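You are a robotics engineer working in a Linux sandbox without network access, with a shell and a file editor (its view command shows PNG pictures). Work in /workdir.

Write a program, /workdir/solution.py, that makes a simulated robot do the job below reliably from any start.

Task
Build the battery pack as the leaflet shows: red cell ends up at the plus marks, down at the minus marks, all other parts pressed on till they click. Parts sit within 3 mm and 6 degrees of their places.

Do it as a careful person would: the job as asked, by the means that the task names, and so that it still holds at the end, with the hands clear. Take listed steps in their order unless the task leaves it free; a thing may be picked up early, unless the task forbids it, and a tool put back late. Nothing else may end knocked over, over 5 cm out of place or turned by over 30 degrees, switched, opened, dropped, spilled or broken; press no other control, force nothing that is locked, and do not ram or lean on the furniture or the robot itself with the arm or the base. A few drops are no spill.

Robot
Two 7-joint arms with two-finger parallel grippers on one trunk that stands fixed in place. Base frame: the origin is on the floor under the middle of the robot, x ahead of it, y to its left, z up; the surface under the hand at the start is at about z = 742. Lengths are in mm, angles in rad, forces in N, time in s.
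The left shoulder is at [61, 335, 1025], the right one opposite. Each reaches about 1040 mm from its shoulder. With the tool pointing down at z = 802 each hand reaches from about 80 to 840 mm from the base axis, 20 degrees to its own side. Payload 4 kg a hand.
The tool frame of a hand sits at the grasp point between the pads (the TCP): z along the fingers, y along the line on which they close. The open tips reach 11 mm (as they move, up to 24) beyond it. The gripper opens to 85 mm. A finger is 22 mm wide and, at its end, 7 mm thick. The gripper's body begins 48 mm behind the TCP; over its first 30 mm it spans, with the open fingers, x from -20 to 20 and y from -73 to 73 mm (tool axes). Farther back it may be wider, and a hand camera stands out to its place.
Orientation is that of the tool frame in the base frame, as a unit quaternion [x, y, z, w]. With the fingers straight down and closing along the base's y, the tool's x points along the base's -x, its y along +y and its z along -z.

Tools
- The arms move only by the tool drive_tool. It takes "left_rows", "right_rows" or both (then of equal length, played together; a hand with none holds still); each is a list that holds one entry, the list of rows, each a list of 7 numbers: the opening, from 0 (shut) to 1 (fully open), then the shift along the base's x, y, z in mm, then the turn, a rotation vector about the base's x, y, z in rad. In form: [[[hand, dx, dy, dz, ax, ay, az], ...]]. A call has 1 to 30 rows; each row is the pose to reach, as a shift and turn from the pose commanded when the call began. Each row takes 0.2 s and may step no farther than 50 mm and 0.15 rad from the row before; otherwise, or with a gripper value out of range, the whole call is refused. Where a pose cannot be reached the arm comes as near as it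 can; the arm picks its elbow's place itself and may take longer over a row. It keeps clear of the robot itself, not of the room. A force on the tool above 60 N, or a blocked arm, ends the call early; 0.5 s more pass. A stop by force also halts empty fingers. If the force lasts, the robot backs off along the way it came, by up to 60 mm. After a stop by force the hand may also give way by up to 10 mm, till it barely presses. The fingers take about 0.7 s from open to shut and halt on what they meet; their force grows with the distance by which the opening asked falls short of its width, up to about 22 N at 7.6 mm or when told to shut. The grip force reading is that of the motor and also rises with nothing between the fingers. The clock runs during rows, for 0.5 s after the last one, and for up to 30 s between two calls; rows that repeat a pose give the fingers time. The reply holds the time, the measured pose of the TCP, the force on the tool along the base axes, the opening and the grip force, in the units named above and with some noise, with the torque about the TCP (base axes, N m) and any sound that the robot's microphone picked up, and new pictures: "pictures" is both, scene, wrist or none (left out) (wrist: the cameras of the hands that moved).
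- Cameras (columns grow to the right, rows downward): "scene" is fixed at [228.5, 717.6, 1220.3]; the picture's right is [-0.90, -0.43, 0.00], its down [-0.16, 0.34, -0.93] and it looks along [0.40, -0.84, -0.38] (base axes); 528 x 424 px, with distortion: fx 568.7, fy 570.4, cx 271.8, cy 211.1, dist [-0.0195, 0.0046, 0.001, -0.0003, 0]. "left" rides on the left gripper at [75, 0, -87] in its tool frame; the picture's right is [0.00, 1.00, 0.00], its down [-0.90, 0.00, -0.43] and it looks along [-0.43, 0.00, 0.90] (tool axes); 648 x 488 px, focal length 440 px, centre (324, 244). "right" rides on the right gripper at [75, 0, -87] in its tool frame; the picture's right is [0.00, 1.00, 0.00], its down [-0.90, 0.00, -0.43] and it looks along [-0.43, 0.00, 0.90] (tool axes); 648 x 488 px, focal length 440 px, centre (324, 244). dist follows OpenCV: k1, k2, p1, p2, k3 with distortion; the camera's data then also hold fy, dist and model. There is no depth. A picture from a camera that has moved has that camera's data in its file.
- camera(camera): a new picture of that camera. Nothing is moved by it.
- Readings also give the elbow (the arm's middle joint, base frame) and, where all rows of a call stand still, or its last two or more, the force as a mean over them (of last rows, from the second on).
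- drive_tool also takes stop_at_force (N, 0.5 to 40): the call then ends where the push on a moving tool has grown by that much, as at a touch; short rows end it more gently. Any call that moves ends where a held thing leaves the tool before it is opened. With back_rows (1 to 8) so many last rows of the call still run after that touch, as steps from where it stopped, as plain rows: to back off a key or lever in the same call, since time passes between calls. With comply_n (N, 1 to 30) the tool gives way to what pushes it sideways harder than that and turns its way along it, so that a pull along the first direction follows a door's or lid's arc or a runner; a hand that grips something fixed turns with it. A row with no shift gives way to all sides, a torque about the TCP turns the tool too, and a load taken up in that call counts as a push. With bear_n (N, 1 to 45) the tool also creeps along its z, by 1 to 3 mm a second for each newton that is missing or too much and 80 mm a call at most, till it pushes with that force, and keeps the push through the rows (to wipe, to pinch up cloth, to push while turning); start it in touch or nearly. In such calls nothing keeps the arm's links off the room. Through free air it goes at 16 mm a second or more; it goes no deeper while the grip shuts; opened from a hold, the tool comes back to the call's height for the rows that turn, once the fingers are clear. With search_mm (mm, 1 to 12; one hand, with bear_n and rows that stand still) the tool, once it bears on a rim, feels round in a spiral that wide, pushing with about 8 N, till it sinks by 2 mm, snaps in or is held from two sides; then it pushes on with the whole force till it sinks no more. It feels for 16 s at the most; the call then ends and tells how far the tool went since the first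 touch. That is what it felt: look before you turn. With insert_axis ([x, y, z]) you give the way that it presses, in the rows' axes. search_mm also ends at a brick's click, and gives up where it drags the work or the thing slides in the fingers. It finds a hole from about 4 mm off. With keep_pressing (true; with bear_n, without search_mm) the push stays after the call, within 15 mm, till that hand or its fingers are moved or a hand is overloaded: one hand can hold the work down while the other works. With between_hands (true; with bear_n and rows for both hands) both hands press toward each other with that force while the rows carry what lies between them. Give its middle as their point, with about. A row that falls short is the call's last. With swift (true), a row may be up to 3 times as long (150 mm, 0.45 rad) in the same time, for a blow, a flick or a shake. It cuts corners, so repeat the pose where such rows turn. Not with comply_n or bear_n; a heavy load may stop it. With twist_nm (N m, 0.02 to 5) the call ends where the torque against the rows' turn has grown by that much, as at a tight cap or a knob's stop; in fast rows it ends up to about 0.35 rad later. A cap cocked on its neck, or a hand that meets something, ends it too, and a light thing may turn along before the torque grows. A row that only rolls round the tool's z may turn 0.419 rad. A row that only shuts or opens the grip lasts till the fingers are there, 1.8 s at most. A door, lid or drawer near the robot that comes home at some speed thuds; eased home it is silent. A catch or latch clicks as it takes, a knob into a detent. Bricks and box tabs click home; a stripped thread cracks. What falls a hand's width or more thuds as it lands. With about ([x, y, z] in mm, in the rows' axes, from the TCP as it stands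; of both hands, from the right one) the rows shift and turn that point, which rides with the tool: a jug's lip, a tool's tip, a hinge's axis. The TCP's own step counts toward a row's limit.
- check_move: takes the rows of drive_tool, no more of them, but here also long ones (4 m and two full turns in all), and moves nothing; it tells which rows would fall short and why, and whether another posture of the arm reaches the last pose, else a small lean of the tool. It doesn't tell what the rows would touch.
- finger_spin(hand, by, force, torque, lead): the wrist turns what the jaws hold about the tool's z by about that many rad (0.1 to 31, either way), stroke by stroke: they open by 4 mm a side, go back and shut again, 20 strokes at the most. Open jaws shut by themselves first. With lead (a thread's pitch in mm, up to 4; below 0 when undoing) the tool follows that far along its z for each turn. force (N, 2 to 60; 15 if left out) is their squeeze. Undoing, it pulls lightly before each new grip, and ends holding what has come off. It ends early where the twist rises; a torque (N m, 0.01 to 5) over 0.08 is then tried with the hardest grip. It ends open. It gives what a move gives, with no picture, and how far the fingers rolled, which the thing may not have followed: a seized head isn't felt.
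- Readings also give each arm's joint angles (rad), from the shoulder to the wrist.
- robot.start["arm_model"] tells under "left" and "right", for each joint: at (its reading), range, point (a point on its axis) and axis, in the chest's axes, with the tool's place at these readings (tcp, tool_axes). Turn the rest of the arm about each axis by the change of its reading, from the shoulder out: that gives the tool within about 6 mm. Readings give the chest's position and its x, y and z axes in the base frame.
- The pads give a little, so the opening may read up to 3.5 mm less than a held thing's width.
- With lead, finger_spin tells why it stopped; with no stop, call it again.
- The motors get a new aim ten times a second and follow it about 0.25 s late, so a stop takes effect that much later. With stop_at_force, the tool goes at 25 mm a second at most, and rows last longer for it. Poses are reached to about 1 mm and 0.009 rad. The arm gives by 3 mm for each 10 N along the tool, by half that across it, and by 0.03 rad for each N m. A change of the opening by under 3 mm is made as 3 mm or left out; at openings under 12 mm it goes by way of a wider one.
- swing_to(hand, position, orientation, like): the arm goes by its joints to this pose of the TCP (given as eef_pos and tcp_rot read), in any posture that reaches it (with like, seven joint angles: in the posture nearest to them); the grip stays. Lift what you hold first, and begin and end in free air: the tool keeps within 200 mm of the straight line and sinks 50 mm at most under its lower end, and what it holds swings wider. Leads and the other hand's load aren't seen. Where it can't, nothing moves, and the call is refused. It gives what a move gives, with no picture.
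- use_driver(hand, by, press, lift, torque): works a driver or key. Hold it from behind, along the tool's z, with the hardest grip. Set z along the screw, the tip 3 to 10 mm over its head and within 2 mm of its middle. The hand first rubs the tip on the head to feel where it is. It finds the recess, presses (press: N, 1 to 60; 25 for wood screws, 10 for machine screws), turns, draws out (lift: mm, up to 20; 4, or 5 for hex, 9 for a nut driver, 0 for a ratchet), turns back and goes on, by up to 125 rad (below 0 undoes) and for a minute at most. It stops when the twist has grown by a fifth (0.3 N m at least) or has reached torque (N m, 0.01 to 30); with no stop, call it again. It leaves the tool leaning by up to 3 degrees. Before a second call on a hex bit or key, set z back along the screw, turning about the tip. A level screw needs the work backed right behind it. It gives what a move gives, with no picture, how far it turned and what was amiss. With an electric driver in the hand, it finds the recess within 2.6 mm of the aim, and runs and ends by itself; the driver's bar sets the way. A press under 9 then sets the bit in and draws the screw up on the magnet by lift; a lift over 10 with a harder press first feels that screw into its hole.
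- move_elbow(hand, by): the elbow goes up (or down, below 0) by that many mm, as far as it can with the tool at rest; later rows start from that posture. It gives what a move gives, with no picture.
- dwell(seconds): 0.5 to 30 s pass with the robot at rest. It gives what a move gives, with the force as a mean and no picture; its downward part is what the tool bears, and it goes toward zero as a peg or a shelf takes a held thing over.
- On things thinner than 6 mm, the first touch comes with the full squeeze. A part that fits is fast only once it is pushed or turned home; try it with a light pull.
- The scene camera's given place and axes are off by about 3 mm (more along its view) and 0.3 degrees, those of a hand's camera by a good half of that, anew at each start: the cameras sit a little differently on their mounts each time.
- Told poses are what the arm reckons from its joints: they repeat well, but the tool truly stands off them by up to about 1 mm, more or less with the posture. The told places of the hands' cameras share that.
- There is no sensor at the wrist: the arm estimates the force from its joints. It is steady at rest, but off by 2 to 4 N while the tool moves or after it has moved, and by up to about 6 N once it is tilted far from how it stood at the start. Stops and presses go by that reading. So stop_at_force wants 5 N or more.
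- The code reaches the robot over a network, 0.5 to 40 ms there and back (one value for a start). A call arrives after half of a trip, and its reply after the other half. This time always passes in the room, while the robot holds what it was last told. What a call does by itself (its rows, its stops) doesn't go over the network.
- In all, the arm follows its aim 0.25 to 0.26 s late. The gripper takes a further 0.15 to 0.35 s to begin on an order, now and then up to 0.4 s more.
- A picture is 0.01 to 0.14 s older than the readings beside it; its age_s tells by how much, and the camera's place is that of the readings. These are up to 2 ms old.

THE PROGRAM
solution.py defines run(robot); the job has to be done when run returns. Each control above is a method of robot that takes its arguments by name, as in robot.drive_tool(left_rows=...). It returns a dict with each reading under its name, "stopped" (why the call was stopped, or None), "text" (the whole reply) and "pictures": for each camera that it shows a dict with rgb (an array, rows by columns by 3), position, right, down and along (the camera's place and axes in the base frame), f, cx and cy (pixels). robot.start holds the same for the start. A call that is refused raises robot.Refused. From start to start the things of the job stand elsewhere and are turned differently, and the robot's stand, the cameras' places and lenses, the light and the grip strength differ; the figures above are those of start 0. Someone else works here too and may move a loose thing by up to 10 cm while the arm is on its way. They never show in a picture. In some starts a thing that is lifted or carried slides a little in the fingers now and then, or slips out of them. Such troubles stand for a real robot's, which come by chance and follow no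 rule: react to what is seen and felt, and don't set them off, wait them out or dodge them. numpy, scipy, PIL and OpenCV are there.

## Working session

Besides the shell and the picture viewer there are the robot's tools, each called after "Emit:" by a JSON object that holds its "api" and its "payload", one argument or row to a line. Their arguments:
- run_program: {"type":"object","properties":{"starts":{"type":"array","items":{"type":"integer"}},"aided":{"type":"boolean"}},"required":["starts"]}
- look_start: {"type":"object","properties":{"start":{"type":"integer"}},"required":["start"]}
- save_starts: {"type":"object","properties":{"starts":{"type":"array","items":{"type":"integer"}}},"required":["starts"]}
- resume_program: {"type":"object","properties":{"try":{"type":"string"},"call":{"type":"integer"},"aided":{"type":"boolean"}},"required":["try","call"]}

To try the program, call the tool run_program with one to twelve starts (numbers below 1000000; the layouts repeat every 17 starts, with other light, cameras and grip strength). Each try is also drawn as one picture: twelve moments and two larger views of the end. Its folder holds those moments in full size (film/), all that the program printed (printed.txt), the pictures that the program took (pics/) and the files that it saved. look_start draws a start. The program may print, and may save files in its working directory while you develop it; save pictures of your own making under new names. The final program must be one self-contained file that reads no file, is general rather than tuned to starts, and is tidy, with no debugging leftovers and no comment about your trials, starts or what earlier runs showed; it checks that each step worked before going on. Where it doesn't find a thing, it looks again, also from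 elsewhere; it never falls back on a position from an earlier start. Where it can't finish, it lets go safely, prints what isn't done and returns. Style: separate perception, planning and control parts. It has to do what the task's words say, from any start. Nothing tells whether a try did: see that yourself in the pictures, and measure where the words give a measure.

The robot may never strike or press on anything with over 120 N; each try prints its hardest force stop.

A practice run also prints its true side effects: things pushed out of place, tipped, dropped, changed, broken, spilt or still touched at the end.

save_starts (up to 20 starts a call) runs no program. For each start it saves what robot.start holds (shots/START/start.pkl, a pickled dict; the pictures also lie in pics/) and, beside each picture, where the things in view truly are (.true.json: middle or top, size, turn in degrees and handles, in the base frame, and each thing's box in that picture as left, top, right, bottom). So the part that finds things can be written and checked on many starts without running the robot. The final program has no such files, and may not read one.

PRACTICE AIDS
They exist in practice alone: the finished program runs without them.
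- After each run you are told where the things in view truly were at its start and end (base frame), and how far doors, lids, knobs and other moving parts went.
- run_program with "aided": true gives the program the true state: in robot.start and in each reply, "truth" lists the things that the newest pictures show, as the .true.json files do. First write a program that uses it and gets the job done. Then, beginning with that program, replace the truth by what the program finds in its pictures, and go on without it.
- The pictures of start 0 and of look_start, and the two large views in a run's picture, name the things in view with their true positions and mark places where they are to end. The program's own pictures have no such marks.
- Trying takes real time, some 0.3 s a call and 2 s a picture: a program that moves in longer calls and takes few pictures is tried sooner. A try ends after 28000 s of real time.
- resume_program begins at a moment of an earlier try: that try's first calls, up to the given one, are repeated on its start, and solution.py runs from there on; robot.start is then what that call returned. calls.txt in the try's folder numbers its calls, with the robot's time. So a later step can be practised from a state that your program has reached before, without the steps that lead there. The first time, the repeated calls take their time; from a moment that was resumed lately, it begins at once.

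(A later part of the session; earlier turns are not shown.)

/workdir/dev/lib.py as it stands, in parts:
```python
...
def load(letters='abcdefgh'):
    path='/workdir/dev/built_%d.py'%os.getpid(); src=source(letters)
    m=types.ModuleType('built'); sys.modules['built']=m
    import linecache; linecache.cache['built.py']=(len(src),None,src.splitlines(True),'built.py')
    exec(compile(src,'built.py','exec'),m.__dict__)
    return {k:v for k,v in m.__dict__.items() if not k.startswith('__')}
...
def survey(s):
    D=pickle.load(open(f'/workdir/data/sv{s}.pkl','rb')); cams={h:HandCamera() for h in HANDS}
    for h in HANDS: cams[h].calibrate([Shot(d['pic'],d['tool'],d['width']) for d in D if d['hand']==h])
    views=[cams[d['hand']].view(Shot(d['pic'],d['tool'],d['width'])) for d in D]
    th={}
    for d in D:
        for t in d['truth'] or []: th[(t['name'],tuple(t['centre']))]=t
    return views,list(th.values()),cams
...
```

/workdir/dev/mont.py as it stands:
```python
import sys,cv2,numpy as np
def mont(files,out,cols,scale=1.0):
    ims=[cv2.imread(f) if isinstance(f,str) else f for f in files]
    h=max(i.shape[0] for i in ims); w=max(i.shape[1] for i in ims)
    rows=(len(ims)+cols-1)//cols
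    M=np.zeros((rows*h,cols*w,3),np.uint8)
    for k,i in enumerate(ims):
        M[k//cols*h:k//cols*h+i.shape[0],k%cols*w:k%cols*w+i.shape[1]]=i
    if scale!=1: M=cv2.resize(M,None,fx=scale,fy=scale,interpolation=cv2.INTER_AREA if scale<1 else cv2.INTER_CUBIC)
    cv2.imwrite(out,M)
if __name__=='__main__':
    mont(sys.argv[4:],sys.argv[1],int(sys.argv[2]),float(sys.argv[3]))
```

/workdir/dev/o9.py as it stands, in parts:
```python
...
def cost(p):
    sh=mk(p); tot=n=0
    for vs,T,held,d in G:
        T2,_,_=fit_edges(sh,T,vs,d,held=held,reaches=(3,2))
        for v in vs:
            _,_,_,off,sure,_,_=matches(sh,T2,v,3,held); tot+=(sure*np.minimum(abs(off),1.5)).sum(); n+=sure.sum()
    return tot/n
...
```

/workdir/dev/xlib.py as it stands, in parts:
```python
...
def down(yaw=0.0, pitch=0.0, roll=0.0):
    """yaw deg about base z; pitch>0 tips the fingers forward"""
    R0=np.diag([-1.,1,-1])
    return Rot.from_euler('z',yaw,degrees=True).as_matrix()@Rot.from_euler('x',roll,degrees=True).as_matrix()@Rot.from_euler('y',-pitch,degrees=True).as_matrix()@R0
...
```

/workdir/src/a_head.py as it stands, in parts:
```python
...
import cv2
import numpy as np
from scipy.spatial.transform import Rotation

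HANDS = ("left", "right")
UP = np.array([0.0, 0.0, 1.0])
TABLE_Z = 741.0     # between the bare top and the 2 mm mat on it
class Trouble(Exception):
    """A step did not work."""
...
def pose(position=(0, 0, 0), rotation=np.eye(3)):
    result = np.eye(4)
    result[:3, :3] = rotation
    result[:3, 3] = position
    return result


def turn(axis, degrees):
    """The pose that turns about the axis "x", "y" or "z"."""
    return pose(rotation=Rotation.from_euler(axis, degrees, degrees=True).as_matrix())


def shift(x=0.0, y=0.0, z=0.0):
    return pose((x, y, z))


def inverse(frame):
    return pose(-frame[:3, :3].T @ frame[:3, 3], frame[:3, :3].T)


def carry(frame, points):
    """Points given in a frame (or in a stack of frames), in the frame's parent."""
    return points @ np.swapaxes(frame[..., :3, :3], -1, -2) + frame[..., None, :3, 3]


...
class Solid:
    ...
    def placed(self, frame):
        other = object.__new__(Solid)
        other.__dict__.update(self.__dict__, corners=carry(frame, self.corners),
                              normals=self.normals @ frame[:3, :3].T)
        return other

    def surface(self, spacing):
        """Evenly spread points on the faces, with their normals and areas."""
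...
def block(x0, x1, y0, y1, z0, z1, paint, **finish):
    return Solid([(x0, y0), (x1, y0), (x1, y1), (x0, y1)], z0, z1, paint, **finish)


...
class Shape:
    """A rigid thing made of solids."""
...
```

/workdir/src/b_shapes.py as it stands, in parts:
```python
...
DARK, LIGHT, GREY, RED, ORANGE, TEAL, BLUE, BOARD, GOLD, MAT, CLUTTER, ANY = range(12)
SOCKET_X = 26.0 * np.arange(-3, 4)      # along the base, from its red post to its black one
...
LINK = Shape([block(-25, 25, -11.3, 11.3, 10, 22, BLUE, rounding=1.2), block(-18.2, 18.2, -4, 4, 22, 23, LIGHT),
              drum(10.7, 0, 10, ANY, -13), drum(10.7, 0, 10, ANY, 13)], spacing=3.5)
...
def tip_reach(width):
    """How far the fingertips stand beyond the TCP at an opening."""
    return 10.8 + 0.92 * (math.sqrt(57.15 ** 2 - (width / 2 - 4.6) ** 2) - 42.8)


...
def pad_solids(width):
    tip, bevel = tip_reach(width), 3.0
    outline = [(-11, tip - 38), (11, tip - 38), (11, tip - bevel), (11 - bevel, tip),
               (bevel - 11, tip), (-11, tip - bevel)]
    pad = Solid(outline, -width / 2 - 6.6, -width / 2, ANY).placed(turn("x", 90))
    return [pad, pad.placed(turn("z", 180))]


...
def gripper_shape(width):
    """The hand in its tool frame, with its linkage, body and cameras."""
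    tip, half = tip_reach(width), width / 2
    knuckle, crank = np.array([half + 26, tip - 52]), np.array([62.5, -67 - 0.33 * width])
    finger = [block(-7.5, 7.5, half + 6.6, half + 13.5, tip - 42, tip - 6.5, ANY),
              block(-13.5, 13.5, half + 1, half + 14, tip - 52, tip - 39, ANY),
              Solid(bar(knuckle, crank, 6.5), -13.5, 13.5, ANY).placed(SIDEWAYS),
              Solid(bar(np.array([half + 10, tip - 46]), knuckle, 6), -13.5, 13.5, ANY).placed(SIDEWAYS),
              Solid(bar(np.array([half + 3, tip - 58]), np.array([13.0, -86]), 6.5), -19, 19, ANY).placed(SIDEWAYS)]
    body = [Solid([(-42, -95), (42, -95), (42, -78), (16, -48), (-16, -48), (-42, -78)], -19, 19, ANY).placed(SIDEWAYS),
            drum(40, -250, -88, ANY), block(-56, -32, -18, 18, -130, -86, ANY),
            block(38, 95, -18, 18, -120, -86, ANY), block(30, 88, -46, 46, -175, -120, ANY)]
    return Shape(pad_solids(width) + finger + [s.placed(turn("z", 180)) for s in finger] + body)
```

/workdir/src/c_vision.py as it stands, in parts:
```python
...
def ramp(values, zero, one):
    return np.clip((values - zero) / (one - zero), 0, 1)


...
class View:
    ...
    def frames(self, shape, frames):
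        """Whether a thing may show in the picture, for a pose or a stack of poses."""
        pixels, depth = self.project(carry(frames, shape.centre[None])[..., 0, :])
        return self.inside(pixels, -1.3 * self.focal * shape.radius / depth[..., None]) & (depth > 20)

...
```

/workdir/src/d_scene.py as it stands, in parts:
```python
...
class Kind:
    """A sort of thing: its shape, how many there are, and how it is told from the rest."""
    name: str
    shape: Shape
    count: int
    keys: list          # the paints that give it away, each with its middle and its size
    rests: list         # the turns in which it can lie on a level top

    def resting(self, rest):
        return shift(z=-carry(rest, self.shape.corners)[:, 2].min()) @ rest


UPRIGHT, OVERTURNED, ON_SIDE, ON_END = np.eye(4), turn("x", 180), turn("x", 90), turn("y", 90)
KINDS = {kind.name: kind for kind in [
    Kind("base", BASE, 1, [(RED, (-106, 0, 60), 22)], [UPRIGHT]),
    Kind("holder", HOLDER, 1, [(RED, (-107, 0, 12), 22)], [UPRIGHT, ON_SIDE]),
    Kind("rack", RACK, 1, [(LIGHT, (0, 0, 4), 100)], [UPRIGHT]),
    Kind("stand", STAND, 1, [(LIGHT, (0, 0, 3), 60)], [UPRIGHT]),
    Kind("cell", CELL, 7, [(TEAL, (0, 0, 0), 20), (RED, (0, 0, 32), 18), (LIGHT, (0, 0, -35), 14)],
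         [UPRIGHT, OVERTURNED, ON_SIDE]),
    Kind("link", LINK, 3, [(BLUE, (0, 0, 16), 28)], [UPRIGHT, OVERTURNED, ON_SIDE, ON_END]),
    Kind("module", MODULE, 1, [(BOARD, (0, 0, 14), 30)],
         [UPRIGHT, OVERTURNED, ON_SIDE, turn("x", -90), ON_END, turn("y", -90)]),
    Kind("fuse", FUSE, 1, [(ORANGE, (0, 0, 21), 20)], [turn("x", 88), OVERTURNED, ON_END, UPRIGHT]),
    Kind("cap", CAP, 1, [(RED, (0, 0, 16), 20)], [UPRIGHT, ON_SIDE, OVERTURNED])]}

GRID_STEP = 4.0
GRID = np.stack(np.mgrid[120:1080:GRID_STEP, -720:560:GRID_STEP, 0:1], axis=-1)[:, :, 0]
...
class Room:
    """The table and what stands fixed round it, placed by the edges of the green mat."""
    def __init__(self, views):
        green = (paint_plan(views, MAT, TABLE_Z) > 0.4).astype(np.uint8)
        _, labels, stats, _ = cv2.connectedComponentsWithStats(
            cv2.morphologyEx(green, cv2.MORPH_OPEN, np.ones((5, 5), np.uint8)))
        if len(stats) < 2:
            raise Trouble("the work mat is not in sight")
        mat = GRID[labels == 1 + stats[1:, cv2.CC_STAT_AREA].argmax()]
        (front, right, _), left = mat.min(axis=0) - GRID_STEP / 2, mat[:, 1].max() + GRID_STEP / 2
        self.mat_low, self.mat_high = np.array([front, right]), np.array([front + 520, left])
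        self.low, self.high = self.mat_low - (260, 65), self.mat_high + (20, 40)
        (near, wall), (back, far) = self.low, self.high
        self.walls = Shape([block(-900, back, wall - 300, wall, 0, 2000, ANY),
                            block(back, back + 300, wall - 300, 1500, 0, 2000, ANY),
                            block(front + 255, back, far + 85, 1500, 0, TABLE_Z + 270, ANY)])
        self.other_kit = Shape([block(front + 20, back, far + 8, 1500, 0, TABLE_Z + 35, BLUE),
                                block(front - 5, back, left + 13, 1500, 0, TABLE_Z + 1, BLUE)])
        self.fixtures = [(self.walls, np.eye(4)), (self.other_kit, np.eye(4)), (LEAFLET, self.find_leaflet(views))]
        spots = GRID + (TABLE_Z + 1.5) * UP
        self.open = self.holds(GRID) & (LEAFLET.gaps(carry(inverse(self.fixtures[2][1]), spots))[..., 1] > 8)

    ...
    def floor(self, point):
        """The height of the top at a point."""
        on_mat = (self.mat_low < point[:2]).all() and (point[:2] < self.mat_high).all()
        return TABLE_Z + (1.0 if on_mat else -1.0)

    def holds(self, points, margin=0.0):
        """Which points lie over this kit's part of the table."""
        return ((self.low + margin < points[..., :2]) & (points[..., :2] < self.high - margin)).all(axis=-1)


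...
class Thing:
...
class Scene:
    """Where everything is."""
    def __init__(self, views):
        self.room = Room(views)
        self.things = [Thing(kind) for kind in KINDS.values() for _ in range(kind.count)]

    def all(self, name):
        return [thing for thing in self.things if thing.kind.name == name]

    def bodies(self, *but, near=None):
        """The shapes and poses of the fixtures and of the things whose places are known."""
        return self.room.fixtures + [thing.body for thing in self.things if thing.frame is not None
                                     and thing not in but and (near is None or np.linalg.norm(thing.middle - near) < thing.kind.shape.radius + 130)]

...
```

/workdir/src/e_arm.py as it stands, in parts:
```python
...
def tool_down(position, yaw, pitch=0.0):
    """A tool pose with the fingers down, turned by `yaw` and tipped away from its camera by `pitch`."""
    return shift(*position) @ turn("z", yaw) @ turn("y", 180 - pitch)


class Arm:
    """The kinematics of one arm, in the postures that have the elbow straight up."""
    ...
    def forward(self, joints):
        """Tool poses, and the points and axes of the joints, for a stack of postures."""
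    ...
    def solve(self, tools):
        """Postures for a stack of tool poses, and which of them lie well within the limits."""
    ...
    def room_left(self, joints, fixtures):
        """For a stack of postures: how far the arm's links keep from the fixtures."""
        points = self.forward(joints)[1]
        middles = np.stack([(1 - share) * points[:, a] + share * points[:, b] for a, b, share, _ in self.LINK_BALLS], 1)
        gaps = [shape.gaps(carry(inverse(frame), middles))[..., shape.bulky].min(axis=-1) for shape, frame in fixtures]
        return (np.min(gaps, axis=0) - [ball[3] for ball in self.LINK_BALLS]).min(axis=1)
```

```bash
cd /workdir && cat >> src/e_arm.py <<'EOF'


def studs(solids, spacing):
    """The corners of some solids, and points spread over their edges and faces."""
    points = []
    for solid in solids:
        for start, end in solid.corners[solid.edges[:, :2]]:
            points.append(np.linspace(start, end, 2 + int(np.linalg.norm(end - start) / spacing)))
    points = np.vstack(points + [solid.surface(spacing)[0] for solid in solids])
    first = np.unique(np.round(points / spacing), axis=0, return_index=True)[1]
    return np.vstack([points[first]] + [solid.corners for solid in solids if len(solid.corners) < 20])


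@lru_cache(maxsize=64)
def hand_points(width, opening):
    """Points on the fingers and on the rest of a hand that closes from `opening` to `width`."""
    solids = gripper_shape(opening).solids
    fingertips, linkage, body = solids[:4], solids[4:-5], solids[-5:]
    return (studs(fingertips + pad_solids(width), 4.5), np.vstack([studs(linkage, 9.0), studs(body, 18.0)]))


class Relief:
    """Height maps of some bodies, grown sideways by several radii.
    What is above them can always leave straight up."""

    def __init__(self, bodies, low, high, step, radii):
        self.low, self.step = np.array(low[:2], float), step
        self.heights = np.zeros(np.ceil((high[:2] - self.low) / step).astype(int), np.float32)
        for shape, frame in bodies:
            for solid in shape.solids:
                if not solid.is_print:
                    self.add(solid.placed(frame))
        discs = [np.hypot(*np.mgrid[-int(r):int(r) + 1, -int(r):int(r) + 1]) <= r for r in np.divide(radii, step)]
        self.maps = np.stack([cv2.dilate(self.heights, disc.astype(np.uint8)).ravel() for disc in discs], axis=-1)

    def add(self, solid):
        corners = (solid.corners[:, :2] - self.low) / self.step
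        (x0, y0), (x1, y1) = np.clip([corners.min(axis=0), corners.max(axis=0) + 2], 0, self.heights.shape).astype(int)
        if x1 > x0 and y1 > y0:
            mask = np.zeros((x1 - x0, y1 - y0), np.uint8)
            cv2.fillConvexPoly(mask, cv2.convexHull(((corners - (x0, y0))[:, ::-1] * 16).astype(np.int32)), 1, shift=4)
            roofs = solid.normals[solid.normals[:, 2] > 0.05]
            places = (np.argwhere(mask) + (x0, y0)) * self.step + self.low
            top = (((solid.corners @ roofs.T).max(axis=0) - places @ roofs[:, :2].T) / roofs[:, 2]).min(axis=1)
            window = self.heights[x0:x1, y0:y1]
            window[mask > 0] = np.maximum(window[mask > 0], np.minimum(top, solid.corners[:, 2].max()))

    def cells(self, points):
        index = np.clip((points[..., :2] - self.low) / self.step + 0.5, 0, np.array(self.heights.shape) - 1)
        return index[..., 0].astype(np.int32) * self.heights.shape[1] + index[..., 1].astype(np.int32)

    def grade(self, frames, points, headroom):
        """For points in each of a stack of frames: how many of the maps they all clear."""
        places = carry(frames.astype(np.float32), points.astype(np.float32))
        return (places[..., 2:] - headroom > self.maps[self.cells(places)]).all(axis=1).sum(axis=1)


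class Router:
    """Finds ways in joint space on which an arm, its hand and its load keep clear of everything."""

    RADII = (4, 8, 16, 28)
    TOLL = np.array([1000.0, 3.0, 0.8, 0.2, 0.0])       # for each step, by the grade of its clearance
    STEP = 0.04

    def __init__(self, arm, scene, opening, load):
        room = scene.room
        self.arm, self.fixtures = arm, room.fixtures
        self.relief = Relief([room.ground, *scene.bodies()], room.low - 200, room.high + 400, 4.0, self.RADII)
        self.points = np.vstack([*hand_points(opening, opening), *load])

    def toll(self, start, end):
        count = math.ceil(abs(end - start).max() / self.STEP) + 2
        joints = np.linspace(start, end, count)[1:-1]
        grades = self.relief.grade(self.arm.forward(joints)[0], self.points, headroom=14.0)
        grades[self.arm.room_left(joints, self.fixtures) < 5] = 0
        return 0.7 + abs(end - start).max() + self.TOLL[grades].sum()

    def route(self, start, end, hub):
        """The postures to pass, the last being `end`, or None if there is no way."""
        if self.toll(start, end) < 1.5 + abs(end - start).max():
            return [end]
        raised = [posture + lift * np.array([0, -1, 0, 0, 0, 0.5, 0])
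                  for posture in (start, end) for lift in (0.12, 0.3)]
        nodes = [start, end, *raised]
        for arm, wrist in itertools.product(((raised[0] + raised[2]) / 2, hub), (start, end)):
            nodes.append(np.r_[arm[:6], wrist[6]])
        tolls = np.zeros((len(nodes), len(nodes)))
        for first, second in itertools.combinations(range(len(nodes)), 2):
            tolls[first, second] = self.toll(nodes[first], nodes[second])
        totals, before = dijkstra(tolls, directed=False, indices=1, return_predecessors=True)
        way = [before[0]]
        while way[-1] != 1:
            way.append(before[way[-1]])
        return [nodes[index] for index in way] if totals[0] < self.TOLL[0] else None
EOF
cat > src/f_plan.py <<'EOF'


# ======================================================================================
# Planning: grips, and the moves that bring a part to its seat
# ======================================================================================

@dataclass(eq=False)
class Seat:
    """A part's place in the pack."""
    label: str
    kind: Kind
    frame: np.ndarray       # in the base's frame
    entry: float            # how high over its place the part first meets what takes it
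    presses: tuple = ()     # the points of the part on which it is pressed till it clicks


SEATS = [*(Seat("a cell with its red end up", KINDS["cell"], shift(x, 0, 39), 16) for x in SOCKET_X[::2]),
         *(Seat("a cell with its red end down", KINDS["cell"], shift(x, 0, 39) @ OVERTURNED, 16)
           for x in SOCKET_X[1::2]),
         Seat("the holder", KINDS["holder"], shift(0, 0, 66), 17, [(0, 0, 18)]),
         *(Seat("a link", KINDS["link"], shift(x, 0, 74), 10, [(0, 0, 23)]) for x in SOCKET_X[1::2] + 13),
         Seat("the cap", KINDS["cap"], shift(SOCKET_X[0], 0, 74), 10, [(0, 0, 29)]),
         Seat("the module", KINDS["module"], shift(158, 0, 9), 8, [(0, 0, 20)]),
         Seat("the fuse", KINDS["fuse"], shift(-150, 0, 6.5), 10.5, [(0, 0, 32)])]


@dataclass(eq=False)
class Grip:
    """One way to hold a part."""
    tool: np.ndarray        # in the part's frame
    width: float
    cost: float
    firm: bool              # the pads lie flat on the part, so that it can be fitted with this grip


def grips(axis, width, anchor, reach, tilts=range(-165, 181, 15), turns=(0,), roll=0, cost=0.0):
    """Grips that close along an axis of the part, tilted about it, with the pads' corners
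    `reach` beyond a point. A roll sets the pads askew, which brings a far part within reach."""
    for tilt, half_turn in itertools.product(tilts, turns):
        slant = math.radians(abs((tilt + 45) % 90 - 45))
        depth = (reach - 8 * math.sin(slant)) / math.cos(slant)
        tool = (shift(*anchor) @ turn("z", 90 * (axis == "x")) @ turn("x", roll) @ turn("y", 180 + tilt)
                @ turn("z", half_turn) @ shift(z=depth - tip_reach(width)))
        yield Grip(tool, width, cost, roll == 0)


BOTH_WAYS, FROM_ABOVE = (0, 180), range(-45, 46, 15)
GRIPS = {
    "cell": [*grips("y", 21, (0, 0, 18), 7, range(-90, 91, 15)), *grips("y", 21, (0, 0, -18), 7, range(90, 271, 15)),
             *grips("y", 21, (0, 0, 0), 6, (-135, -120, -105, -90, -75, -60, -45, 45, 60, 75, 90, 105, 120, 135), cost=0.5)],
    "holder": [grip for x in (0, -40, 40, -75, 75) for roll, reach in ((0, 5.5), (-15, -1), (15, -1))
               for grip in grips("y", 31, (x, 0, 9), reach, FROM_ABOVE, BOTH_WAYS, roll, abs(x) / 20 + abs(roll) / 5)],
    "link": [*grips("y", 22.6, (0, 0, 16), 3.5), *grips("x", 50, (0, 0, 16), 3.5, cost=1.0)],
    "cap": [*grips("y", 24, (0, 0, 16), 3.5)],
    "module": [*grips("x", 30, (0, 0, 14), 3.5, turns=BOTH_WAYS), *grips("y", 50, (0, 0, 14), 3.5, turns=BOTH_WAYS)],
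    "fuse": [*grips("x", 28.8, (0, 0, 10), 2.0, (-60, -45, -30, 30, 45, 60)),
             *grips("x", 28.8, (0, 0, 17), 2.0, cost=1.5)]}
TWINS = {name: np.array([turn("z", 360 * index / count) for index in range(count)]) for name, count in
         {"cell": 24, "cap": 24, "link": 2, "fuse": 2, "holder": 1, "module": 1}.items()}
LIFT = 90.0         # a hand comes down to a part, and leaves, by this much


@dataclass
class Hold:
    """How a hand takes or leaves a part at one place."""
    hand: str
    grip: Grip
    frame: np.ndarray       # of the part
    opening: float

    @property
    def tool(self):
        return self.frame @ self.grip.tool


@dataclass
class Move:
    """One carry of a part, and what it and the carries after it cost."""
    take: Hold
    leave: Hold
    seats: bool             # it ends on the base and not on the table
    cost: float


class Place:
    """A pose of a part, with the cost of holding it there for each hand and grip."""

    MARGINS = (7.0, 3.0)        # between the open pads and the part
    TOLL = np.array([np.inf, 5.0, 2.0, 0.6, 0.0, 0.0])      # by the grade of the hand's clearance
    STEEPEST = 62.0

    def __init__(self, planner, kind, frame, relief):
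        self.grips, twins = GRIPS[kind.name], TWINS[kind.name]
        if len(twins) > 2 and abs(frame[2, 2]) < 0.99:
            frame = frame @ turn("z", math.degrees(math.atan2(frame[2, 1], frame[2, 0])))
        self.frames = frame @ twins
        tools = self.frames @ np.array([grip.tool for grip in self.grips])[:, None]
        pitch = np.degrees(np.arccos(np.clip(-tools[..., 2, 2], -1, 1)))
        costs = np.full((len(HANDS), *pitch.shape), np.inf)
        steep = pitch < self.STEEPEST
        for index, hand in enumerate(HANDS):
            costs[index, steep] = planner.posture_cost(hand, tools[steep]) + (pitch[steep] / 25) ** 2
        widths = np.array([grip.width for grip in self.grips])
        crowding = np.full((len(self.MARGINS), *pitch.shape), np.inf)
        for width, (index, margin) in itertools.product(set(widths), enumerate(self.MARGINS)):
            some = np.isfinite(costs).any(axis=0) & (widths == width)[:, None]
            fingers, rest = hand_points(width, width + 2 * margin)
            grades = np.minimum(relief.grade(tools[some], fingers, 1.5), relief.grade(tools[some], rest, 5.0) - 1)
            crowding[index, some] = self.TOLL[np.maximum(grades, 0)] + 0.8 * index
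        costs += crowding.min(axis=0) + np.array([grip.cost for grip in self.grips])[:, None]
        self.openings = widths[:, None] + 2 * np.array(self.MARGINS)[crowding.argmin(axis=0)]
        self.twins, self.costs = costs.argmin(axis=2), costs.min(axis=2).ravel()

    def hold(self, choice):
        hand, grip = divmod(choice, len(self.grips))
        twin = self.twins[hand, grip]
        return Hold(HANDS[hand], self.grips[grip], self.frames[twin], self.openings[grip, twin])


class Planner:
    """Chooses hands, grips and, where one carry will not do, places to set a part down in between."""

    REGRASP = 12.0      # the cost of setting a part down and taking it anew

    def __init__(self, arms, scene, joints):
        self.arms, self.scene, self.joints = arms, scene, joints

    def posture_cost(self, hand, tools):
        """The cost of coming down to each of some tool poses; infinite where the arm can't."""
        arm = self.arms[hand]
        (low, reached), (high, also) = arm.solve(tools), arm.solve(shift(z=LIFT) @ tools)
        good = reached & also & (abs(high - low).max(axis=1) < 0.8)
        costs = np.full(len(tools), np.inf)
        room = np.minimum(*(arm.room_left(joints[good], self.scene.room.fixtures) for joints in (low, high)))
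        costs[good] = (np.where(room > 8, 2 * ramp(room, 40, 8), np.inf) + 2 * ramp(high[good, 3], 0.7, 0.3)
                       + ramp(abs(low[good, 4]), 1.2, 2.2) + 0.15 * abs(low[good, 6] - self.joints(hand)[6]))
        return costs

    def relief(self, middle, *but):
        return Relief([self.scene.room.ground, *self.scene.bodies(*but)], middle - 280, middle + 280, 1.0,
                      (1.5, 3, 5, 8, 12))

    def place(self, thing, frame):
        return Place(self, thing.kind, frame, self.relief(frame[:3, 3], thing))

    def spots(self, thing):
        """Free places on the table on which a part may be set down."""
        room, kind = self.scene.room, thing.kind
        relief = Relief(self.scene.bodies(thing), GRID[0, 0], GRID[-1, -1] + 1, GRID_STEP, [0])
        free = GRID_STEP * cv2.distanceTransform(
            ((relief.heights == 0) & room.holds(GRID, 30)).astype(np.uint8), cv2.DIST_L2, 3)
        worth = np.minimum(free, 110) - 0.12 * np.hypot(GRID[..., 0] - 480, GRID[..., 1])
        worth[(GRID[..., 0] < 320) | (abs(GRID[..., 0] - room.mat_low[0]) < 30)] = -np.inf
        for _ in range(4):
            spot = GRID.reshape(-1, 3)[worth.argmax()]
            worth[np.linalg.norm(GRID - spot, axis=-1) < 110] = -np.inf
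            near = self.relief(spot, thing)
            for rest in map(kind.resting, kind.rests[:kind.steady]):
                round_top = len(TWINS[kind.name]) > 2 and abs(rest[2, 2]) > 0.9
                x, y, _ = carry(rest, kind.shape.centre[None])[0]
                for yaw in range(0, 360, 360 if round_top else 30):
                    frame = pose(spot + room.floor(spot) * UP) @ turn("z", yaw) @ shift(-x, -y) @ rest
                    if free.ravel()[relief.cells(carry(frame, kind.shape.corners))].min() > 15:
                        yield Place(self, kind, frame, near)

    def seat_place(self, thing, frame):
        """A seat asks for a firm grip, and more of its pose than a place on the table does."""
        place = self.place(thing, frame)
        place.costs = np.where([grip.firm for grip in place.grips] * len(HANDS), 2 * place.costs, np.inf)
        return place

    def direct(self, start, goal):
        choice = (start.costs + goal.costs).argmin()
        return Move(start.hold(choice), goal.hold(choice), True, (start.costs + goal.costs)[choice])

    def roundabout(self, thing, start, goal):
        """The first carry of the cheapest way that leads over the table."""
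        spots = list(self.spots(thing))
        if not spots:
            raise Trouble("there is no free place on the table")
        costs = np.array([spot.costs for spot in spots])
        onward = (costs + goal.costs).min(axis=1)
        for _ in range(2):
            onward = np.minimum(onward, (costs + (costs + onward[:, None]).min(axis=0)).min(axis=1) + self.REGRASP)
        totals = start.costs + costs + np.minimum(onward, HOPELESS)[:, None] + self.REGRASP
        spot, choice = np.unravel_index(totals.argmin(), totals.shape)
        return Move(start.hold(choice), spots[spot].hold(choice), False, totals[spot, choice])

    def choose(self, things, frame):
        """The part that is easiest to bring to a seat, and its next carry."""
        goal = self.seat_place(things[0], frame)
        starts = [self.place(thing, thing.frame) for thing in things]
        moves = [self.direct(start, goal) for start in starts]
        if min(move.cost for move in moves) > 2 * self.REGRASP:
            moves = [min(move, self.roundabout(thing, start, goal), key=lambda way: way.cost)
                     for move, thing, start in zip(moves, things, starts)]
        thing, move = min(zip(things, moves), key=lambda pair: pair[1].cost)
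        if move.cost > HOPELESS:
            raise Trouble("no hand can bring it to its place")
        return thing, move
EOF
sed -i 's/^LIFT = 90.0 .*/&\nHOPELESS = 1000.0   # the cost of a way that does not lead to the seat/' src/f_plan.py
python - <<'EOF'
import re
p='/workdir/src/a_head.py'; s=open(p).read()
s=s.replace("import numpy as np\nfrom scipy.spatial","import numpy as np\nfrom scipy.sparse.csgraph import dijkstra\nfrom scipy.spatial")
open(p,'w').write(s)
p='/workdir/src/b_shapes.py'; s=open(p).read()
s=s.replace("""    finger = [block(-7.5, 7.5, half + 6.6, half + 13.5, tip - 42, tip - 6.5, ANY),
              block(-13.5, 13.5,""","""    back = block(-7.5, 7.5, half + 6.6, half + 13.5, tip - 42, tip - 6.5, ANY)
    finger = [block(-13.5, 13.5,""")
s=s.replace("""    return Shape(pad_solids(width) + finger + [s.placed(turn("z", 180)) for s in finger] + body)""","""    return Shape(pad_solids(width) + [s.placed(turn("z", side)) for s in [back, *finger] for side in (0, 180)] + body)""")
open(p,'w').write(s)
p='/workdir/src/d_scene.py'; s=open(p).read()
s=s.replace("""    rests: list         # the turns in which it can lie on a level top
""","""    rests: list         # the turns in which it can lie on a level top
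    steady: int = 1     # in how many of the first of those it may be set down
""")
s=s.replace("""[UPRIGHT, OVERTURNED, ON_SIDE]),
    Kind("link", LINK, 3, [(BLUE, (0, 0, 16), 28)], [UPRIGHT, OVERTURNED, ON_SIDE, ON_END]),""","""[UPRIGHT, OVERTURNED, ON_SIDE], 3),
    Kind("link", LINK, 3, [(BLUE, (0, 0, 16), 28)], [UPRIGHT, OVERTURNED, ON_SIDE, ON_END], 3),""")
s=s.replace("""ON_END, turn("y", -90)]),""","""ON_END, turn("y", -90)], 6),""")
s=s.replace("""[UPRIGHT, ON_SIDE, OVERTURNED])]}""","""[UPRIGHT, ON_SIDE, OVERTURNED], 2)]}""")
s=s.replace("""        self.fixtures = [(self.walls""","""        self.ground = Shape([block(-900, back, wall, 1500, 0, TABLE_Z - 1, ANY),
                             block(front, front + 520, right, left, 0, TABLE_Z + 1, MAT)]), np.eye(4)
        self.fixtures = [(self.walls""")
open(p,'w').write(s)
EOF
cat > dev/cache.py <<'EOF'
from lib import *
sys.modules['built'].LOG=lambda *a:None
for s in range(17):
    views,th,cams=survey(s); r=Room(views)
    pickle.dump((r.mat_low,r.mat_high,r.fixtures[2][1]),open(f'data/room{s}.pkl','wb'))
EOF
cat > dev/pl.py <<'EOF'
from lib import *
def scene_of(s):
    path=f'data/scene{s}.pkl'
    if not os.path.exists(path):
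        views,th,cams=survey(s); sc=Scene(views); pickle.dump(sc.room,open(path,'wb'))
    sc=object.__new__(Scene); sc.room=pickle.load(open(path,'rb'))
    sc.things=[Thing(KINDS[n],f) for n,f in pickle.load(open(f'data/sc{s}.pkl','rb'))]
    return sc
def pitch(T): return np.degrees(np.arccos(np.clip(-T[2,2],-1,1)))
if __name__=='__main__':
  verbose='-v' in sys.argv
  for s in [int(a) for a in sys.argv[1:] if a!='-v']:
    sc=scene_of(s); st=pickle.load(open(f'shots/{s}/start.pkl','rb')); arms={h:Arm(st,h) for h in HANDS}
    park={h:arms[h].solve(tool_down((290,330*k,1100),70*k)[None])[0][0] for h,k in zip(HANDS,(1,-1))}
    hub={h:arms[h].solve(tool_down((420,150*k,1050),70*k)[None])[0][0] for h,k in zip(HANDS,(1,-1))}
    q=dict(park); pl=Planner(arms,sc,lambda h:q[h]); base=sc.all('base')[0]; out=[]; t00=time.time()
    for seat in SEATS:
        for hop in range(4):
            t0=time.time()
            try: thing,mv=pl.choose([t for t in sc.all(seat.kind.name) if t.seat is None],base.frame@seat.frame)
            except Trouble as e: out.append(f'FAIL {seat.label}'); break
            h=mv.take.hand; a=arms[h]
            for o in HANDS:
                if o!=h: q[o]=park[o]
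            q1=a.solve((shift(z=LIFT)@mv.take.tool)[None])[0][0]; q2=a.solve((shift(z=LIFT)@mv.leave.tool)[None])[0][0]
            r1=Router(a,sc,mv.take.opening,[]).route(q[h],q1,hub[h]); f0=thing.frame; thing.frame=None
            r2=Router(a,sc,mv.take.grip.width,[carry(inverse(mv.take.grip.tool),studs(thing.kind.shape.solids,8))]).route(q1,q2,hub[h])
            q[h]=q2; thing.frame=mv.leave.frame
            line=f'{seat.kind.name} {h[0]} c{mv.cost:.0f} p{pitch(mv.take.tool):.0f}/{pitch(mv.leave.tool):.0f} w{mv.take.grip.width:.0f}+{mv.take.opening-mv.take.grip.width:.0f}/{mv.leave.opening-mv.take.grip.width:.0f} r{r1 and len(r1)}/{r2 and len(r2)}'+('' if mv.seats else ' ->table %s'%mv.leave.frame[:2,3].round())
            if verbose: print(line,f0[:3,3],round(time.time()-t0,1))
            elif mv.cost>6 or r1 is None or r2 is None: out.append(line)
            if mv.seats: thing.seat=seat; break
    print('==',s,round(time.time()-t00),'; '.join(out))
EOF
python dev/pl.py -v 0
```

```text
cell r c1 p0/0 w21+14/14 r1/2 [493.78 126.09 777.11] 0.6
cell l c0 p0/0 w21+14/14 r1/1 [717.06 279.68 775.1 ] 0.4
cell r c0 p10/0 w21+14/14 r1/1 [369.56  72.62 776.16] 0.4
cell l c3 p15/15 w21+14/14 r1/1 [632.72 167.64 781.09] 0.3
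cell l c1 p0/0 w21+14/14 r1/2 [592.17 166.74 780.99] 0.3
cell l c2 p0/0 w21+14/14 r1/1 [532.18 214.75 780.95] 0.2
cell l c5 p15/15 w21+14/14 r1/1 [572.63 215.22 781.  ] 0.1
holder l c5 p15/15 w31+14/14 r1/1 [687.3   10.79 742.08] 0.2
link r c0 p0/0 w23+14/14 r1/1 [ 381.95 -296.69  740.  ] 0.2
link r c3 p15/15 w23+14/14 r1/1 [ 489.79 -194.39  741.97] 0.1
link r c4 p0/0 w23+14/14 r1/1 [ 718.24 -417.3   741.99] 0.1
cap r c4 p0/0 w24+14/14 r1/1 [ 688.22 -320.88  742.  ] 0.2
module r c0 p0/0 w50+14/14 r1/2 [407.61 -89.21 740.06] 0.3
== 0 4 FAIL the fuse
```

```bash
cd /workdir && cat > dev/pl2.py <<'EOF'
from pl import *
s=int(sys.argv[1]); k=int(sys.argv[2])
sc=scene_of(s); st=pickle.load(open(f'shots/{s}/start.pkl','rb')); arms={h:Arm(st,h) for h in HANDS}
pl=Planner(arms,sc,lambda h:np.zeros(7)); base=sc.all('base')[0]
for seat in SEATS[:k]:
    t=[t for t in sc.all(seat.kind.name) if t.seat is None][0]; t.seat=seat; t.frame=base.frame@seat.frame
seat=SEATS[k]; t=[t for t in sc.all(seat.kind.name) if t.seat is None][0]
for name,fr in (('start',t.frame),('seat',base.frame@seat.frame)):
    rel=pl.relief(fr[:3,3],t); P=Place(pl,t.kind,fr,rel); print(name)
    for gi,g in enumerate(P.grips):
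        for tw,F in enumerate(P.frames):
            T=(F@g.tool)[None]
            if pitch(T[0])<62 and (len(P.frames)<3 or tw in P.twins[:,gi]):
                print(gi,tw,'pitch %.0f'%pitch(T[0]),[pl.posture_cost(h,T) for h in HANDS],[(rel.grade(T,hand_points(g.width,g.width+2*m)[0],1.5)[0],rel.grade(T,hand_points(g.width,g.width+2*m)[1],5)[0]) for m in (7,3)],'low %.1f'%carry(T[0],hand_points(g.width,g.width+6)[0])[:,2].min())
EOF
python dev/pl2.py 0 13 | sed 's/np.int64//g; s/array//g'; python dev/pl2.py 0 9 | sed 's/np.int64//g; s/array//g'
```

```text
start
0 1 pitch 28 [([inf]), ([0.31])] [((5), (5)), ((5), (5))] low 744.6
1 1 pitch 43 [([0.16]), ([0.36])] [((5), (0)), ((5), (0))] low 744.7
2 1 pitch 58 [([1.14]), ([0.39])] [((0), (0)), ((0), (0))] low 739.8
3 0 pitch 58 [([0.92]), ([0.08])] [((0), (0)), ((0), (0))] low 739.8
4 0 pitch 43 [([0.31]), ([0.11])] [((5), (0)), ((5), (0))] low 744.7
5 0 pitch 28 [([inf]), ([0.17])] [((5), (0)), ((5), (0))] low 744.6
7 1 pitch 62 [([inf]), ([inf])] [((0), (0)), ((0), (0))] low 739.4
8 1 pitch 47 [([inf]), ([inf])] [((5), (0)), ((5), (0))] low 744.1
9 1 pitch 32 [([inf]), ([inf])] [((5), (0)), ((5), (0))] low 744.3
10 1 pitch 17 [([inf]), ([inf])] [((5), (3)), ((5), (3))] low 744.3
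11 1 pitch 2 [([inf]), ([0.17])] [((5), (5)), ((5), (5))] low 744.3
12 1 pitch 13 [([inf]), ([0.24])] [((5), (5)), ((5), (5))] low 744.9
13 1 pitch 28 [([inf]), ([0.31])] [((5), (5)), ((5), (5))] low 744.9
14 1 pitch 43 [([0.17]), ([0.36])] [((5), (0)), ((5), (0))] low 744.9
15 1 pitch 58 [([1.18]), ([0.39])] [((0), (0)), ((0), (0))] low 740.1
19 0 pitch 58 [([0.95]), ([0.08])] [((0), (0)), ((0), (0))] low 740.1
20 0 pitch 43 [([0.3]), ([0.11])] [((5), (0)), ((5), (0))] low 744.9
21 0 pitch 28 [([inf]), ([0.16])] [((5), (0)), ((5), (0))] low 744.9
22 0 pitch 13 [([inf]), ([0.24])] [((5), (5)), ((5), (5))] low 744.9
23 0 pitch 2 [([inf]), ([0.3])] [((5), (5)), ((5), (5))] low 744.3
24 0 pitch 17 [([inf]), ([inf])] [((5), (5)), ((5), (5))] low 744.3
25 0 pitch 32 [([inf]), ([inf])] [((5), (0)), ((5), (0))] low 744.3
26 0 pitch 47 [([inf]), ([inf])] [((5), (0)), ((5), (0))] low 744.1
27 0 pitch 62 [([inf]), ([inf])] [((0), (0)), ((0), (0))] low 739.4
seat
0 0 pitch 60 [([0.99]), ([0.85])] [((0), (0)), ((0), (0))] low 752.1
0 1 pitch 60 [([inf]), ([inf])] [((0), (0)), ((0), (0))] low 752.1
1 0 pitch 45 [([0.9]), ([0.66])] [((0), (4)), ((0), (4))] low 757.0
1 1 pitch 45 [([inf]), ([inf])] [((0), (4)), ((0), (4))] low 757.0
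2 0 pitch 30 [([0.29]), ([0.22])] [((0), (0)), ((0), (0))] low 757.0
2 1 pitch 30 [([inf]), ([inf])] [((0), (0)), ((0), (0))] low 757.0
3 0 pitch 30 [([inf]), ([inf])] [((0), (0)), ((0), (0))] low 757.0
3 1 pitch 30 [([0.4]), ([0.26])] [((0), (0)), ((0), (0))] low 757.0
4 0 pitch 45 [([inf]), ([inf])] [((0), (4)), ((0), (4))] low 757.0
4 1 pitch 45 [([1.27]), ([0.96])] [((0), (4)), ((0), (4))] low 757.0
5 0 pitch 60 [([inf]), ([inf])] [((0), (0)), ((0), (0))] low 752.1
5 1 pitch 60 [([inf]), ([inf])] [((0), (5)), ((0), (5))] low 752.1
13 0 pitch 60 [([0.98]), ([0.84])] [((0), (0)), ((0), (0))] low 759.1
13 1 pitch 60 [([inf]), ([inf])] [((0), (0)), ((0), (0))] low 759.1
14 0 pitch 45 [([0.88]), ([0.64])] [((0), (4)), ((0), (4))] low 764.0
14 1 pitch 45 [([inf]), ([inf])] [((0), (4)), ((0), (4))] low 764.0
15 0 pitch 30 [([0.25]), ([0.22])] [((0), (0)), ((0), (0))] low 764.0
15 1 pitch 30 [([inf]), ([inf])] [((0), (0)), ((0), (0))] low 764.0
16 0 pitch 15 [([0.34]), ([0.34])] [((0), (0)), ((0), (0))] low 764.0
16 1 pitch 15 [([0.06]), ([1.19])] [((0), (0)), ((0), (0))] low 764.0
17 0 pitch 0 [([0.39]), ([0.38])] [((0), (0)), ((0), (0))] low 764.0
17 1 pitch 0 [([0.08]), ([0.09])] [((0), (0)), ((0), (0))] low 764.0
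18 0 pitch 15 [([0.41]), ([1.5])] [((0), (0)), ((0), (0))] low 764.0
18 1 pitch 15 [([0.13]), ([0.14])] [((0), (0)), ((0), (0))] low 764.0
19 0 pitch 30 [([inf]), ([inf])] [((0), (0)), ((0), (0))] low 764.0
19 1 pitch 30 [([0.35]), ([0.25])] [((0), (0)), ((0), (0))] low 764.0
20 0 pitch 45 [([inf]), ([inf])] [((0), (4)), ((0), (4))] low 764.0
20 1 pitch 45 [([1.25]), ([0.93])] [((0), (4)), ((0), (4))] low 764.0
21 0 pitch 60 [([inf]), ([inf])] [((0), (0)), ((0), (0))] low 759.1
21 1 pitch 60 [([inf]), ([inf])] [((0), (5)), ((0), (5))] low 759.1
start
7 0 pitch 60 [([inf]), ([inf])] [((5), (0)), ((5), (0))] low 748.3
7 1 pitch 60 [([0.15]), ([0.03])] [((5), (0)), ((5), (0))] low 748.3
8 0 pitch 45 [([inf]), ([inf])] [((5), (5)), ((5), (5))] low 752.5
8 1 pitch 45 [([0.17]), ([0.03])] [((5), (2)), ((5), (2))] low 752.5
9 0 pitch 30 [([inf]), ([inf])] [((5), (5)), ((5), (5))] low 752.5
9 1 pitch 30 [([0.21]), ([0.04])] [((5), (5)), ((5), (5))] low 752.5
10 0 pitch 15 [([inf]), ([inf])] [((5), (5)), ((5), (5))] low 752.5
10 1 pitch 15 [([0.45]), ([0.06])] [((5), (5)), ((5), (5))] low 752.5
11 0 pitch 0 [([1.67]), ([0.37])] [((5), (5)), ((5), (5))] low 752.5
11 1 pitch 0 [([1.77]), ([0.11])] [((5), (5)), ((5), (5))] low 752.5
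12 0 pitch 15 [([0.42]), ([0.41])] [((5), (5)), ((5), (5))] low 752.5
12 1 pitch 15 [([inf]), ([inf])] [((5), (5)), ((5), (5))] low 752.5
13 0 pitch 30 [([0.26]), ([inf])] [((5), (5)), ((5), (5))] low 752.5
13 1 pitch 30 [([inf]), ([inf])] [((5), (5)), ((5), (5))] low 752.5
14 0 pitch 45 [([0.3]), ([inf])] [((5), (5)), ((5), (5))] low 752.5
14 1 pitch 45 [([inf]), ([inf])] [((5), (5)), ((5), (5))] low 752.5
15 0 pitch 60 [([0.32]), ([inf])] [((5), (5)), ((5), (5))] low 748.3
15 1 pitch 60 [([inf]), ([inf])] [((5), (0)), ((5), (0))] low 748.3
31 0 pitch 60 [([inf]), ([inf])] [((5), (0)), ((5), (0))] low 748.2
31 1 pitch 60 [([1.02]), ([inf])] [((5), (0)), ((5), (0))] low 748.2
32 0 pitch 45 [([inf]), ([inf])] [((5), (5)), ((5), (5))] low 752.5
32 1 pitch 45 [([1.06]), ([inf])] [((5), (5)), ((5), (5))] low 752.5
33 0 pitch 30 [([inf]), ([1.19])] [((5), (5)), ((5), (5))] low 752.5
33 1 pitch 30 [([0.32]), ([inf])] [((5), (5)), ((5), (5))] low 752.5
34 0 pitch 15 [([inf]), ([0.07])] [((5), (5)), ((5), (5))] low 752.5
34 1 pitch 15 [([0.4]), ([inf])] [((5), (5)), ((5), (5))] low 752.5
35 0 pitch 0 [([1.49]), ([0.13])] [((5), (5)), ((5), (5))] low 752.5
35 1 pitch 0 [([1.86]), ([0.34])] [((5), (5)), ((5), (5))] low 752.5
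36 0 pitch 15 [([0.07]), ([inf])] [((5), (5)), ((5), (5))] low 752.5
36 1 pitch 15 [([inf]), ([0.4])] [((5), (5)), ((5), (5))] low 752.5
37 0 pitch 30 [([0.16]), ([inf])] [((5), (5)), ((5), (5))] low 752.5
37 1 pitch 30 [([inf]), ([1.57])] [((5), (5)), ((5), (5))] low 752.5
38 0 pitch 45 [([1.36]), ([inf])] [((5), (5)), ((5), (5))] low 752.5
38 1 pitch 45 [([inf]), ([inf])] [((5), (5)), ((5), (5))] low 752.5
39 0 pitch 60 [([inf]), ([inf])] [((5), (5)), ((5), (5))] low 748.2
39 1 pitch 60 [([inf]), ([inf])] [((5), (1)), ((5), (1))] low 748.2
seat
7 0 pitch 60 [([0.41]), ([inf])] [((0), (0)), ((0), (0))] low 824.7
7 1 pitch 60 [([inf]), ([1.27])] [((0), (5)), ((0), (5))] low 824.8
8 0 pitch 45 [([0.17]), ([0.12])] [((2), (5)), ((3), (5))] low 829.0
8 1 pitch 45 [([inf]), ([0.13])] [((5), (5)), ((5), (5))] low 829.0
9 0 pitch 30 [([0.25]), ([0.12])] [((4), (5)), ((4), (5))] low 829.0
9 1 pitch 30 [([inf]), ([0.18])] [((5), (5)), ((5), (5))] low 829.0
10 0 pitch 15 [([0.31]), ([0.14])] [((5), (5)), ((5), (5))] low 829.0
10 1 pitch 15 [([inf]), ([0.24])] [((5), (5)), ((5), (5))] low 829.0
11 0 pitch 0 [([1.62]), ([0.18])] [((5), (5)), ((5), (5))] low 829.0
11 1 pitch 0 [([1.4]), ([0.29])] [((5), (5)), ((5), (5))] low 829.0
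12 0 pitch 15 [([inf]), ([0.23])] [((5), (5)), ((5), (5))] low 829.0
12 1 pitch 15 [([0.16]), ([0.33])] [((5), (5)), ((5), (5))] low 829.0
13 0 pitch 30 [([inf]), ([0.3])] [((5), (5)), ((5), (5))] low 829.0
13 1 pitch 30 [([0.22]), ([0.35])] [((4), (5)), ((4), (5))] low 829.0
14 0 pitch 45 [([inf]), ([0.35])] [((5), (5)), ((5), (5))] low 829.0
14 1 pitch 45 [([0.3]), ([0.35])] [((2), (5)), ((3), (5))] low 829.0
15 0 pitch 60 [([inf]), ([1.56])] [((0), (5)), ((0), (5))] low 824.8
15 1 pitch 60 [([0.67]), ([inf])] [((0), (2)), ((0), (0))] low 824.7
31 0 pitch 60 [([0.54]), ([inf])] [((0), (5)), ((0), (5))] low 824.8
31 1 pitch 60 [([inf]), ([inf])] [((0), (5)), ((0), (5))] low 824.8
32 0 pitch 45 [([0.2]), ([1.05])] [((0), (5)), ((0), (5))] low 829.0
32 1 pitch 45 [([inf]), ([inf])] [((0), (5)), ((0), (5))] low 829.0
33 0 pitch 30 [([0.26]), ([0.23])] [((0), (5)), ((0), (5))] low 829.0
33 1 pitch 30 [([inf]), ([inf])] [((0), (5)), ((0), (5))] low 829.0
34 0 pitch 15 [([0.33]), ([0.38])] [((0), (5)), ((0), (5))] low 829.0
34 1 pitch 15 [([inf]), ([0.04])] [((0), (5)), ((0), (5))] low 829.0
35 0 pitch 0 [([1.58]), ([0.42])] [((0), (5)), ((0), (5))] low 829.0
35 1 pitch 0 [([1.33]), ([0.06])] [((0), (5)), ((0), (5))] low 829.0
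36 0 pitch 15 [([inf]), ([0.43])] [((0), (5)), ((0), (5))] low 829.0
36 1 pitch 15 [([0.14]), ([0.09])] [((0), (5)), ((0), (5))] low 829.0
37 0 pitch 30 [([inf]), ([inf])] [((0), (5)), ((0), (5))] low 829.0
37 1 pitch 30 [([0.21]), ([0.24])] [((0), (5)), ((0), (5))] low 829.0
38 0 pitch 45 [([inf]), ([inf])] [((0), (5)), ((0), (5))] low 829.0
38 1 pitch 45 [([0.33]), ([1.42])] [((0), (5)), ((0), (5))] low 829.0
39 0 pitch 60 [([inf]), ([inf])] [((0), (5)), ((0), (5))] low 824.8
39 1 pitch 60 [([0.82]), ([inf])] [((0), (5)), ((0), (5))] low 824.8
```

```bash
cd /workdir && python - <<'EOF'
p='/workdir/src/f_plan.py'; s=open(p).read()
s=s.replace("""    presses: tuple = ()     # the points of the part on which it is pressed till it clicks
""","""    presses: tuple = ()     # the points of the part on which it is pressed till it clicks
    dodge: float = 0.0      # the hand comes down this far back along its axis, to pass an overhang
""")
s=s.replace("""10.5, [(0, 0, 32)])]""","""10.5, [(0, 0, 32)], dodge=22.0)]""")
s=s.replace("""    def __init__(self, planner, kind, frame, relief):
        self.grips, twins = GRIPS[kind.name], TWINS[kind.name]
""","""    def __init__(self, planner, name, frame, relief, dodge=0.0):
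        self.grips, twins, margins = GRIPS[name], TWINS[name], self.MARGINS[dodge > 0:]
""")
s=s.replace("""        pitch = np.degrees""","""        tools[..., :2, 3] -= dodge * tools[..., :2, 2]
        pitch = np.degrees""")
s=s.replace("crowding = np.full((len(self.MARGINS),","crowding = np.full((len(margins),").replace("enumerate(self.MARGINS)","enumerate(margins)").replace("np.array(self.MARGINS)[","np.array(margins)[")
s=s.replace("(pitch[steep] / 25) ** 2","(pitch[steep] / 20) ** 2")
s=s.replace("""    def place(self, thing, frame):
        return Place(self, thing.kind, frame, self.relief(frame[:3, 3], thing))
""","""    def place(self, thing, frame, dodge=0.0):
        return Place(self, thing.kind.name, frame, self.relief(frame[:3, 3], thing), dodge)
""")
s=s.replace("yield Place(self, kind, frame, near)","yield Place(self, kind.name, frame, near)")
s=s.replace("""    def seat_place(self, thing, frame):""","""    def seat_place(self, thing, seat):""")
s=s.replace("""        place = self.place(thing, frame)
""","""        place = self.place(thing, self.scene.base.frame @ seat.frame, seat.dodge)
""")
s=s.replace("def choose(self, things, frame):","def choose(self, things, seat):").replace("self.seat_place(things[0], frame)","self.seat_place(things[0], seat)")
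open(p,'w').write(s)
p='/workdir/src/d_scene.py'; s=open(p).read()
s=s.replace("""for _ in range(kind.count)]

    def all""","""for _ in range(kind.count)]
        self.base = self.things[0]

    def all""")
open(p,'w').write(s)
p='/workdir/dev/pl.py'; s=open(p).read()
s=s.replace("    return sc\n","    sc.base=sc.things[0]\n    return sc\n").replace("base.frame@seat.frame)","seat)").replace("mv.cost>6","mv.cost>9")
open(p,'w').write(s)
EOF
(python dev/pl.py 0 1 2 3 4 5 6 7 8 > /tmp/a.txt 2>&1 &  python dev/pl.py 9 10 11 12 13 14 15 16 > /tmp/b.txt 2>&1; wait); cat /tmp/a.txt /tmp/b.txt
```

```text
== 0 7 fuse r c33 p2/2 w29+14/14 r1/2 ->table [378. 116.]; fuse r c18 p43/45 w29+14/6 r1/2
== 1 5 fuse r c32 p2/2 w29+14/14 r1/1 ->table [412.  14.]; fuse r c17 p43/45 w29+14/6 r1/2
== 2 6 cell r c10 p30/30 w21+14/14 r1/2; holder l c21 p45/45 w31+14/14 r1/1; fuse r c33 p2/2 w29+14/14 r1/1 ->table [ 436. -270.]; fuse l c17 p43/45 w29+14/6 r1/2
== 3 8 FAIL the holder; FAIL a link; fuse r c32 p2/2 w29+14/14 r1/1 ->table [404. 142.]; fuse r c17 p43/45 w29+14/6 r1/2
== 4 5 fuse l c19 p43/45 w29+14/6 r1/1
== 5 5 fuse r c33 p17/17 w29+14/14 r1/1 ->table [ 632. -128.]; fuse r c16 p43/45 w29+14/6 r1/2
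== 6 15 cell r c24 p45/45 w21+14/14 r1/2 ->table [556.  64.]; module r c18 p45/45 w30+14/6 r1/1; fuse r c17 p43/45 w29+14/6 r1/2
== 7 7 fuse r c35 p17/17 w29+14/14 r2/2 ->table [360.  60.]; fuse l c18 p43/45 w29+14/6 r1/1
== 8 22 cell l c28 p0/0 w21+14/14 r1/1 ->table [384.  48.]; cell r c16 p45/45 w21+14/14 r1/2; cell l c30 p13/15 w21+14/14 r1/2 ->table [ 320. -172.]; cell l c17 p45/45 w21+14/14 r1/2; fuse r c33 p2/2 w29+14/14 r1/2 ->table [344.  72.]; fuse l c18 p43/45 w29+14/6 r1/1
== 9 18 cell l c31 p0/0 w21+14/14 r1/1 ->table [500.  44.]; cell r c19 p45/45 w21+14/14 r1/2; module r c15 p15/15 w30+14/14 r2/2 ->table [396.  80.]; fuse r c19 p43/45 w29+6/6 r1/2
== 10 7 fuse r c34 p17/17 w29+14/14 r1/2 ->table [358. 116.]; fuse r c17 p43/45 w29+14/6 r1/2
== 11 7 holder r c12 p30/30 w31+14/14 r1/1; module r c16 p15/15 w30+14/14 r1/2 ->table [480. 116.]; fuse r c17 p43/45 w29+14/6 r2/2
== 12 17 cell r c16 p45/45 w21+14/14 r1/2; cell l c29 p0/0 w21+14/14 r1/2 ->table [ 396. -244.]; cell l c17 p45/45 w21+14/14 r1/2; module r c18 p11/45 w50+14/14 r1/2 ->table [332.  56.]; fuse r c17 p43/45 w29+14/6 r2/2
== 13 9 holder r c26 p21/21 w31+14/14 r1/1 ->table [480. 128.]; link r c21 p30/30 w50+14/14 r1/2 ->table [480. 128.]; fuse r c32 p2/2 w29+14/14 r1/1 ->table [472. 142.]; fuse r c16 p43/45 w29+14/6 r1/2
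== 14 6 fuse l c20 p43/45 w29+14/6 r1/2
== 15 6 FAIL the fuse
== 16 24 cell l c29 p0/0 w21+14/14 r1/1 ->table [456.  16.]; cell l c15 p45/45 w21+14/14 r1/2; cell l c30 p15/15 w21+14/14 r2/1 ->table [480. 124.]; cell l c17 p45/45 w21+14/14 r1/2; cell l c13 p0/0 w21+14/14 r1/1 ->table [456.  16.]; holder l c24 p15/15 w31+14/14 r1/2 ->table [ 528. -212.]; fuse r c32 p2/2 w29+14/14 r1/1 ->table [ 498. -184.]; fuse r c17 p43/45 w29+14/6 r1/2
```

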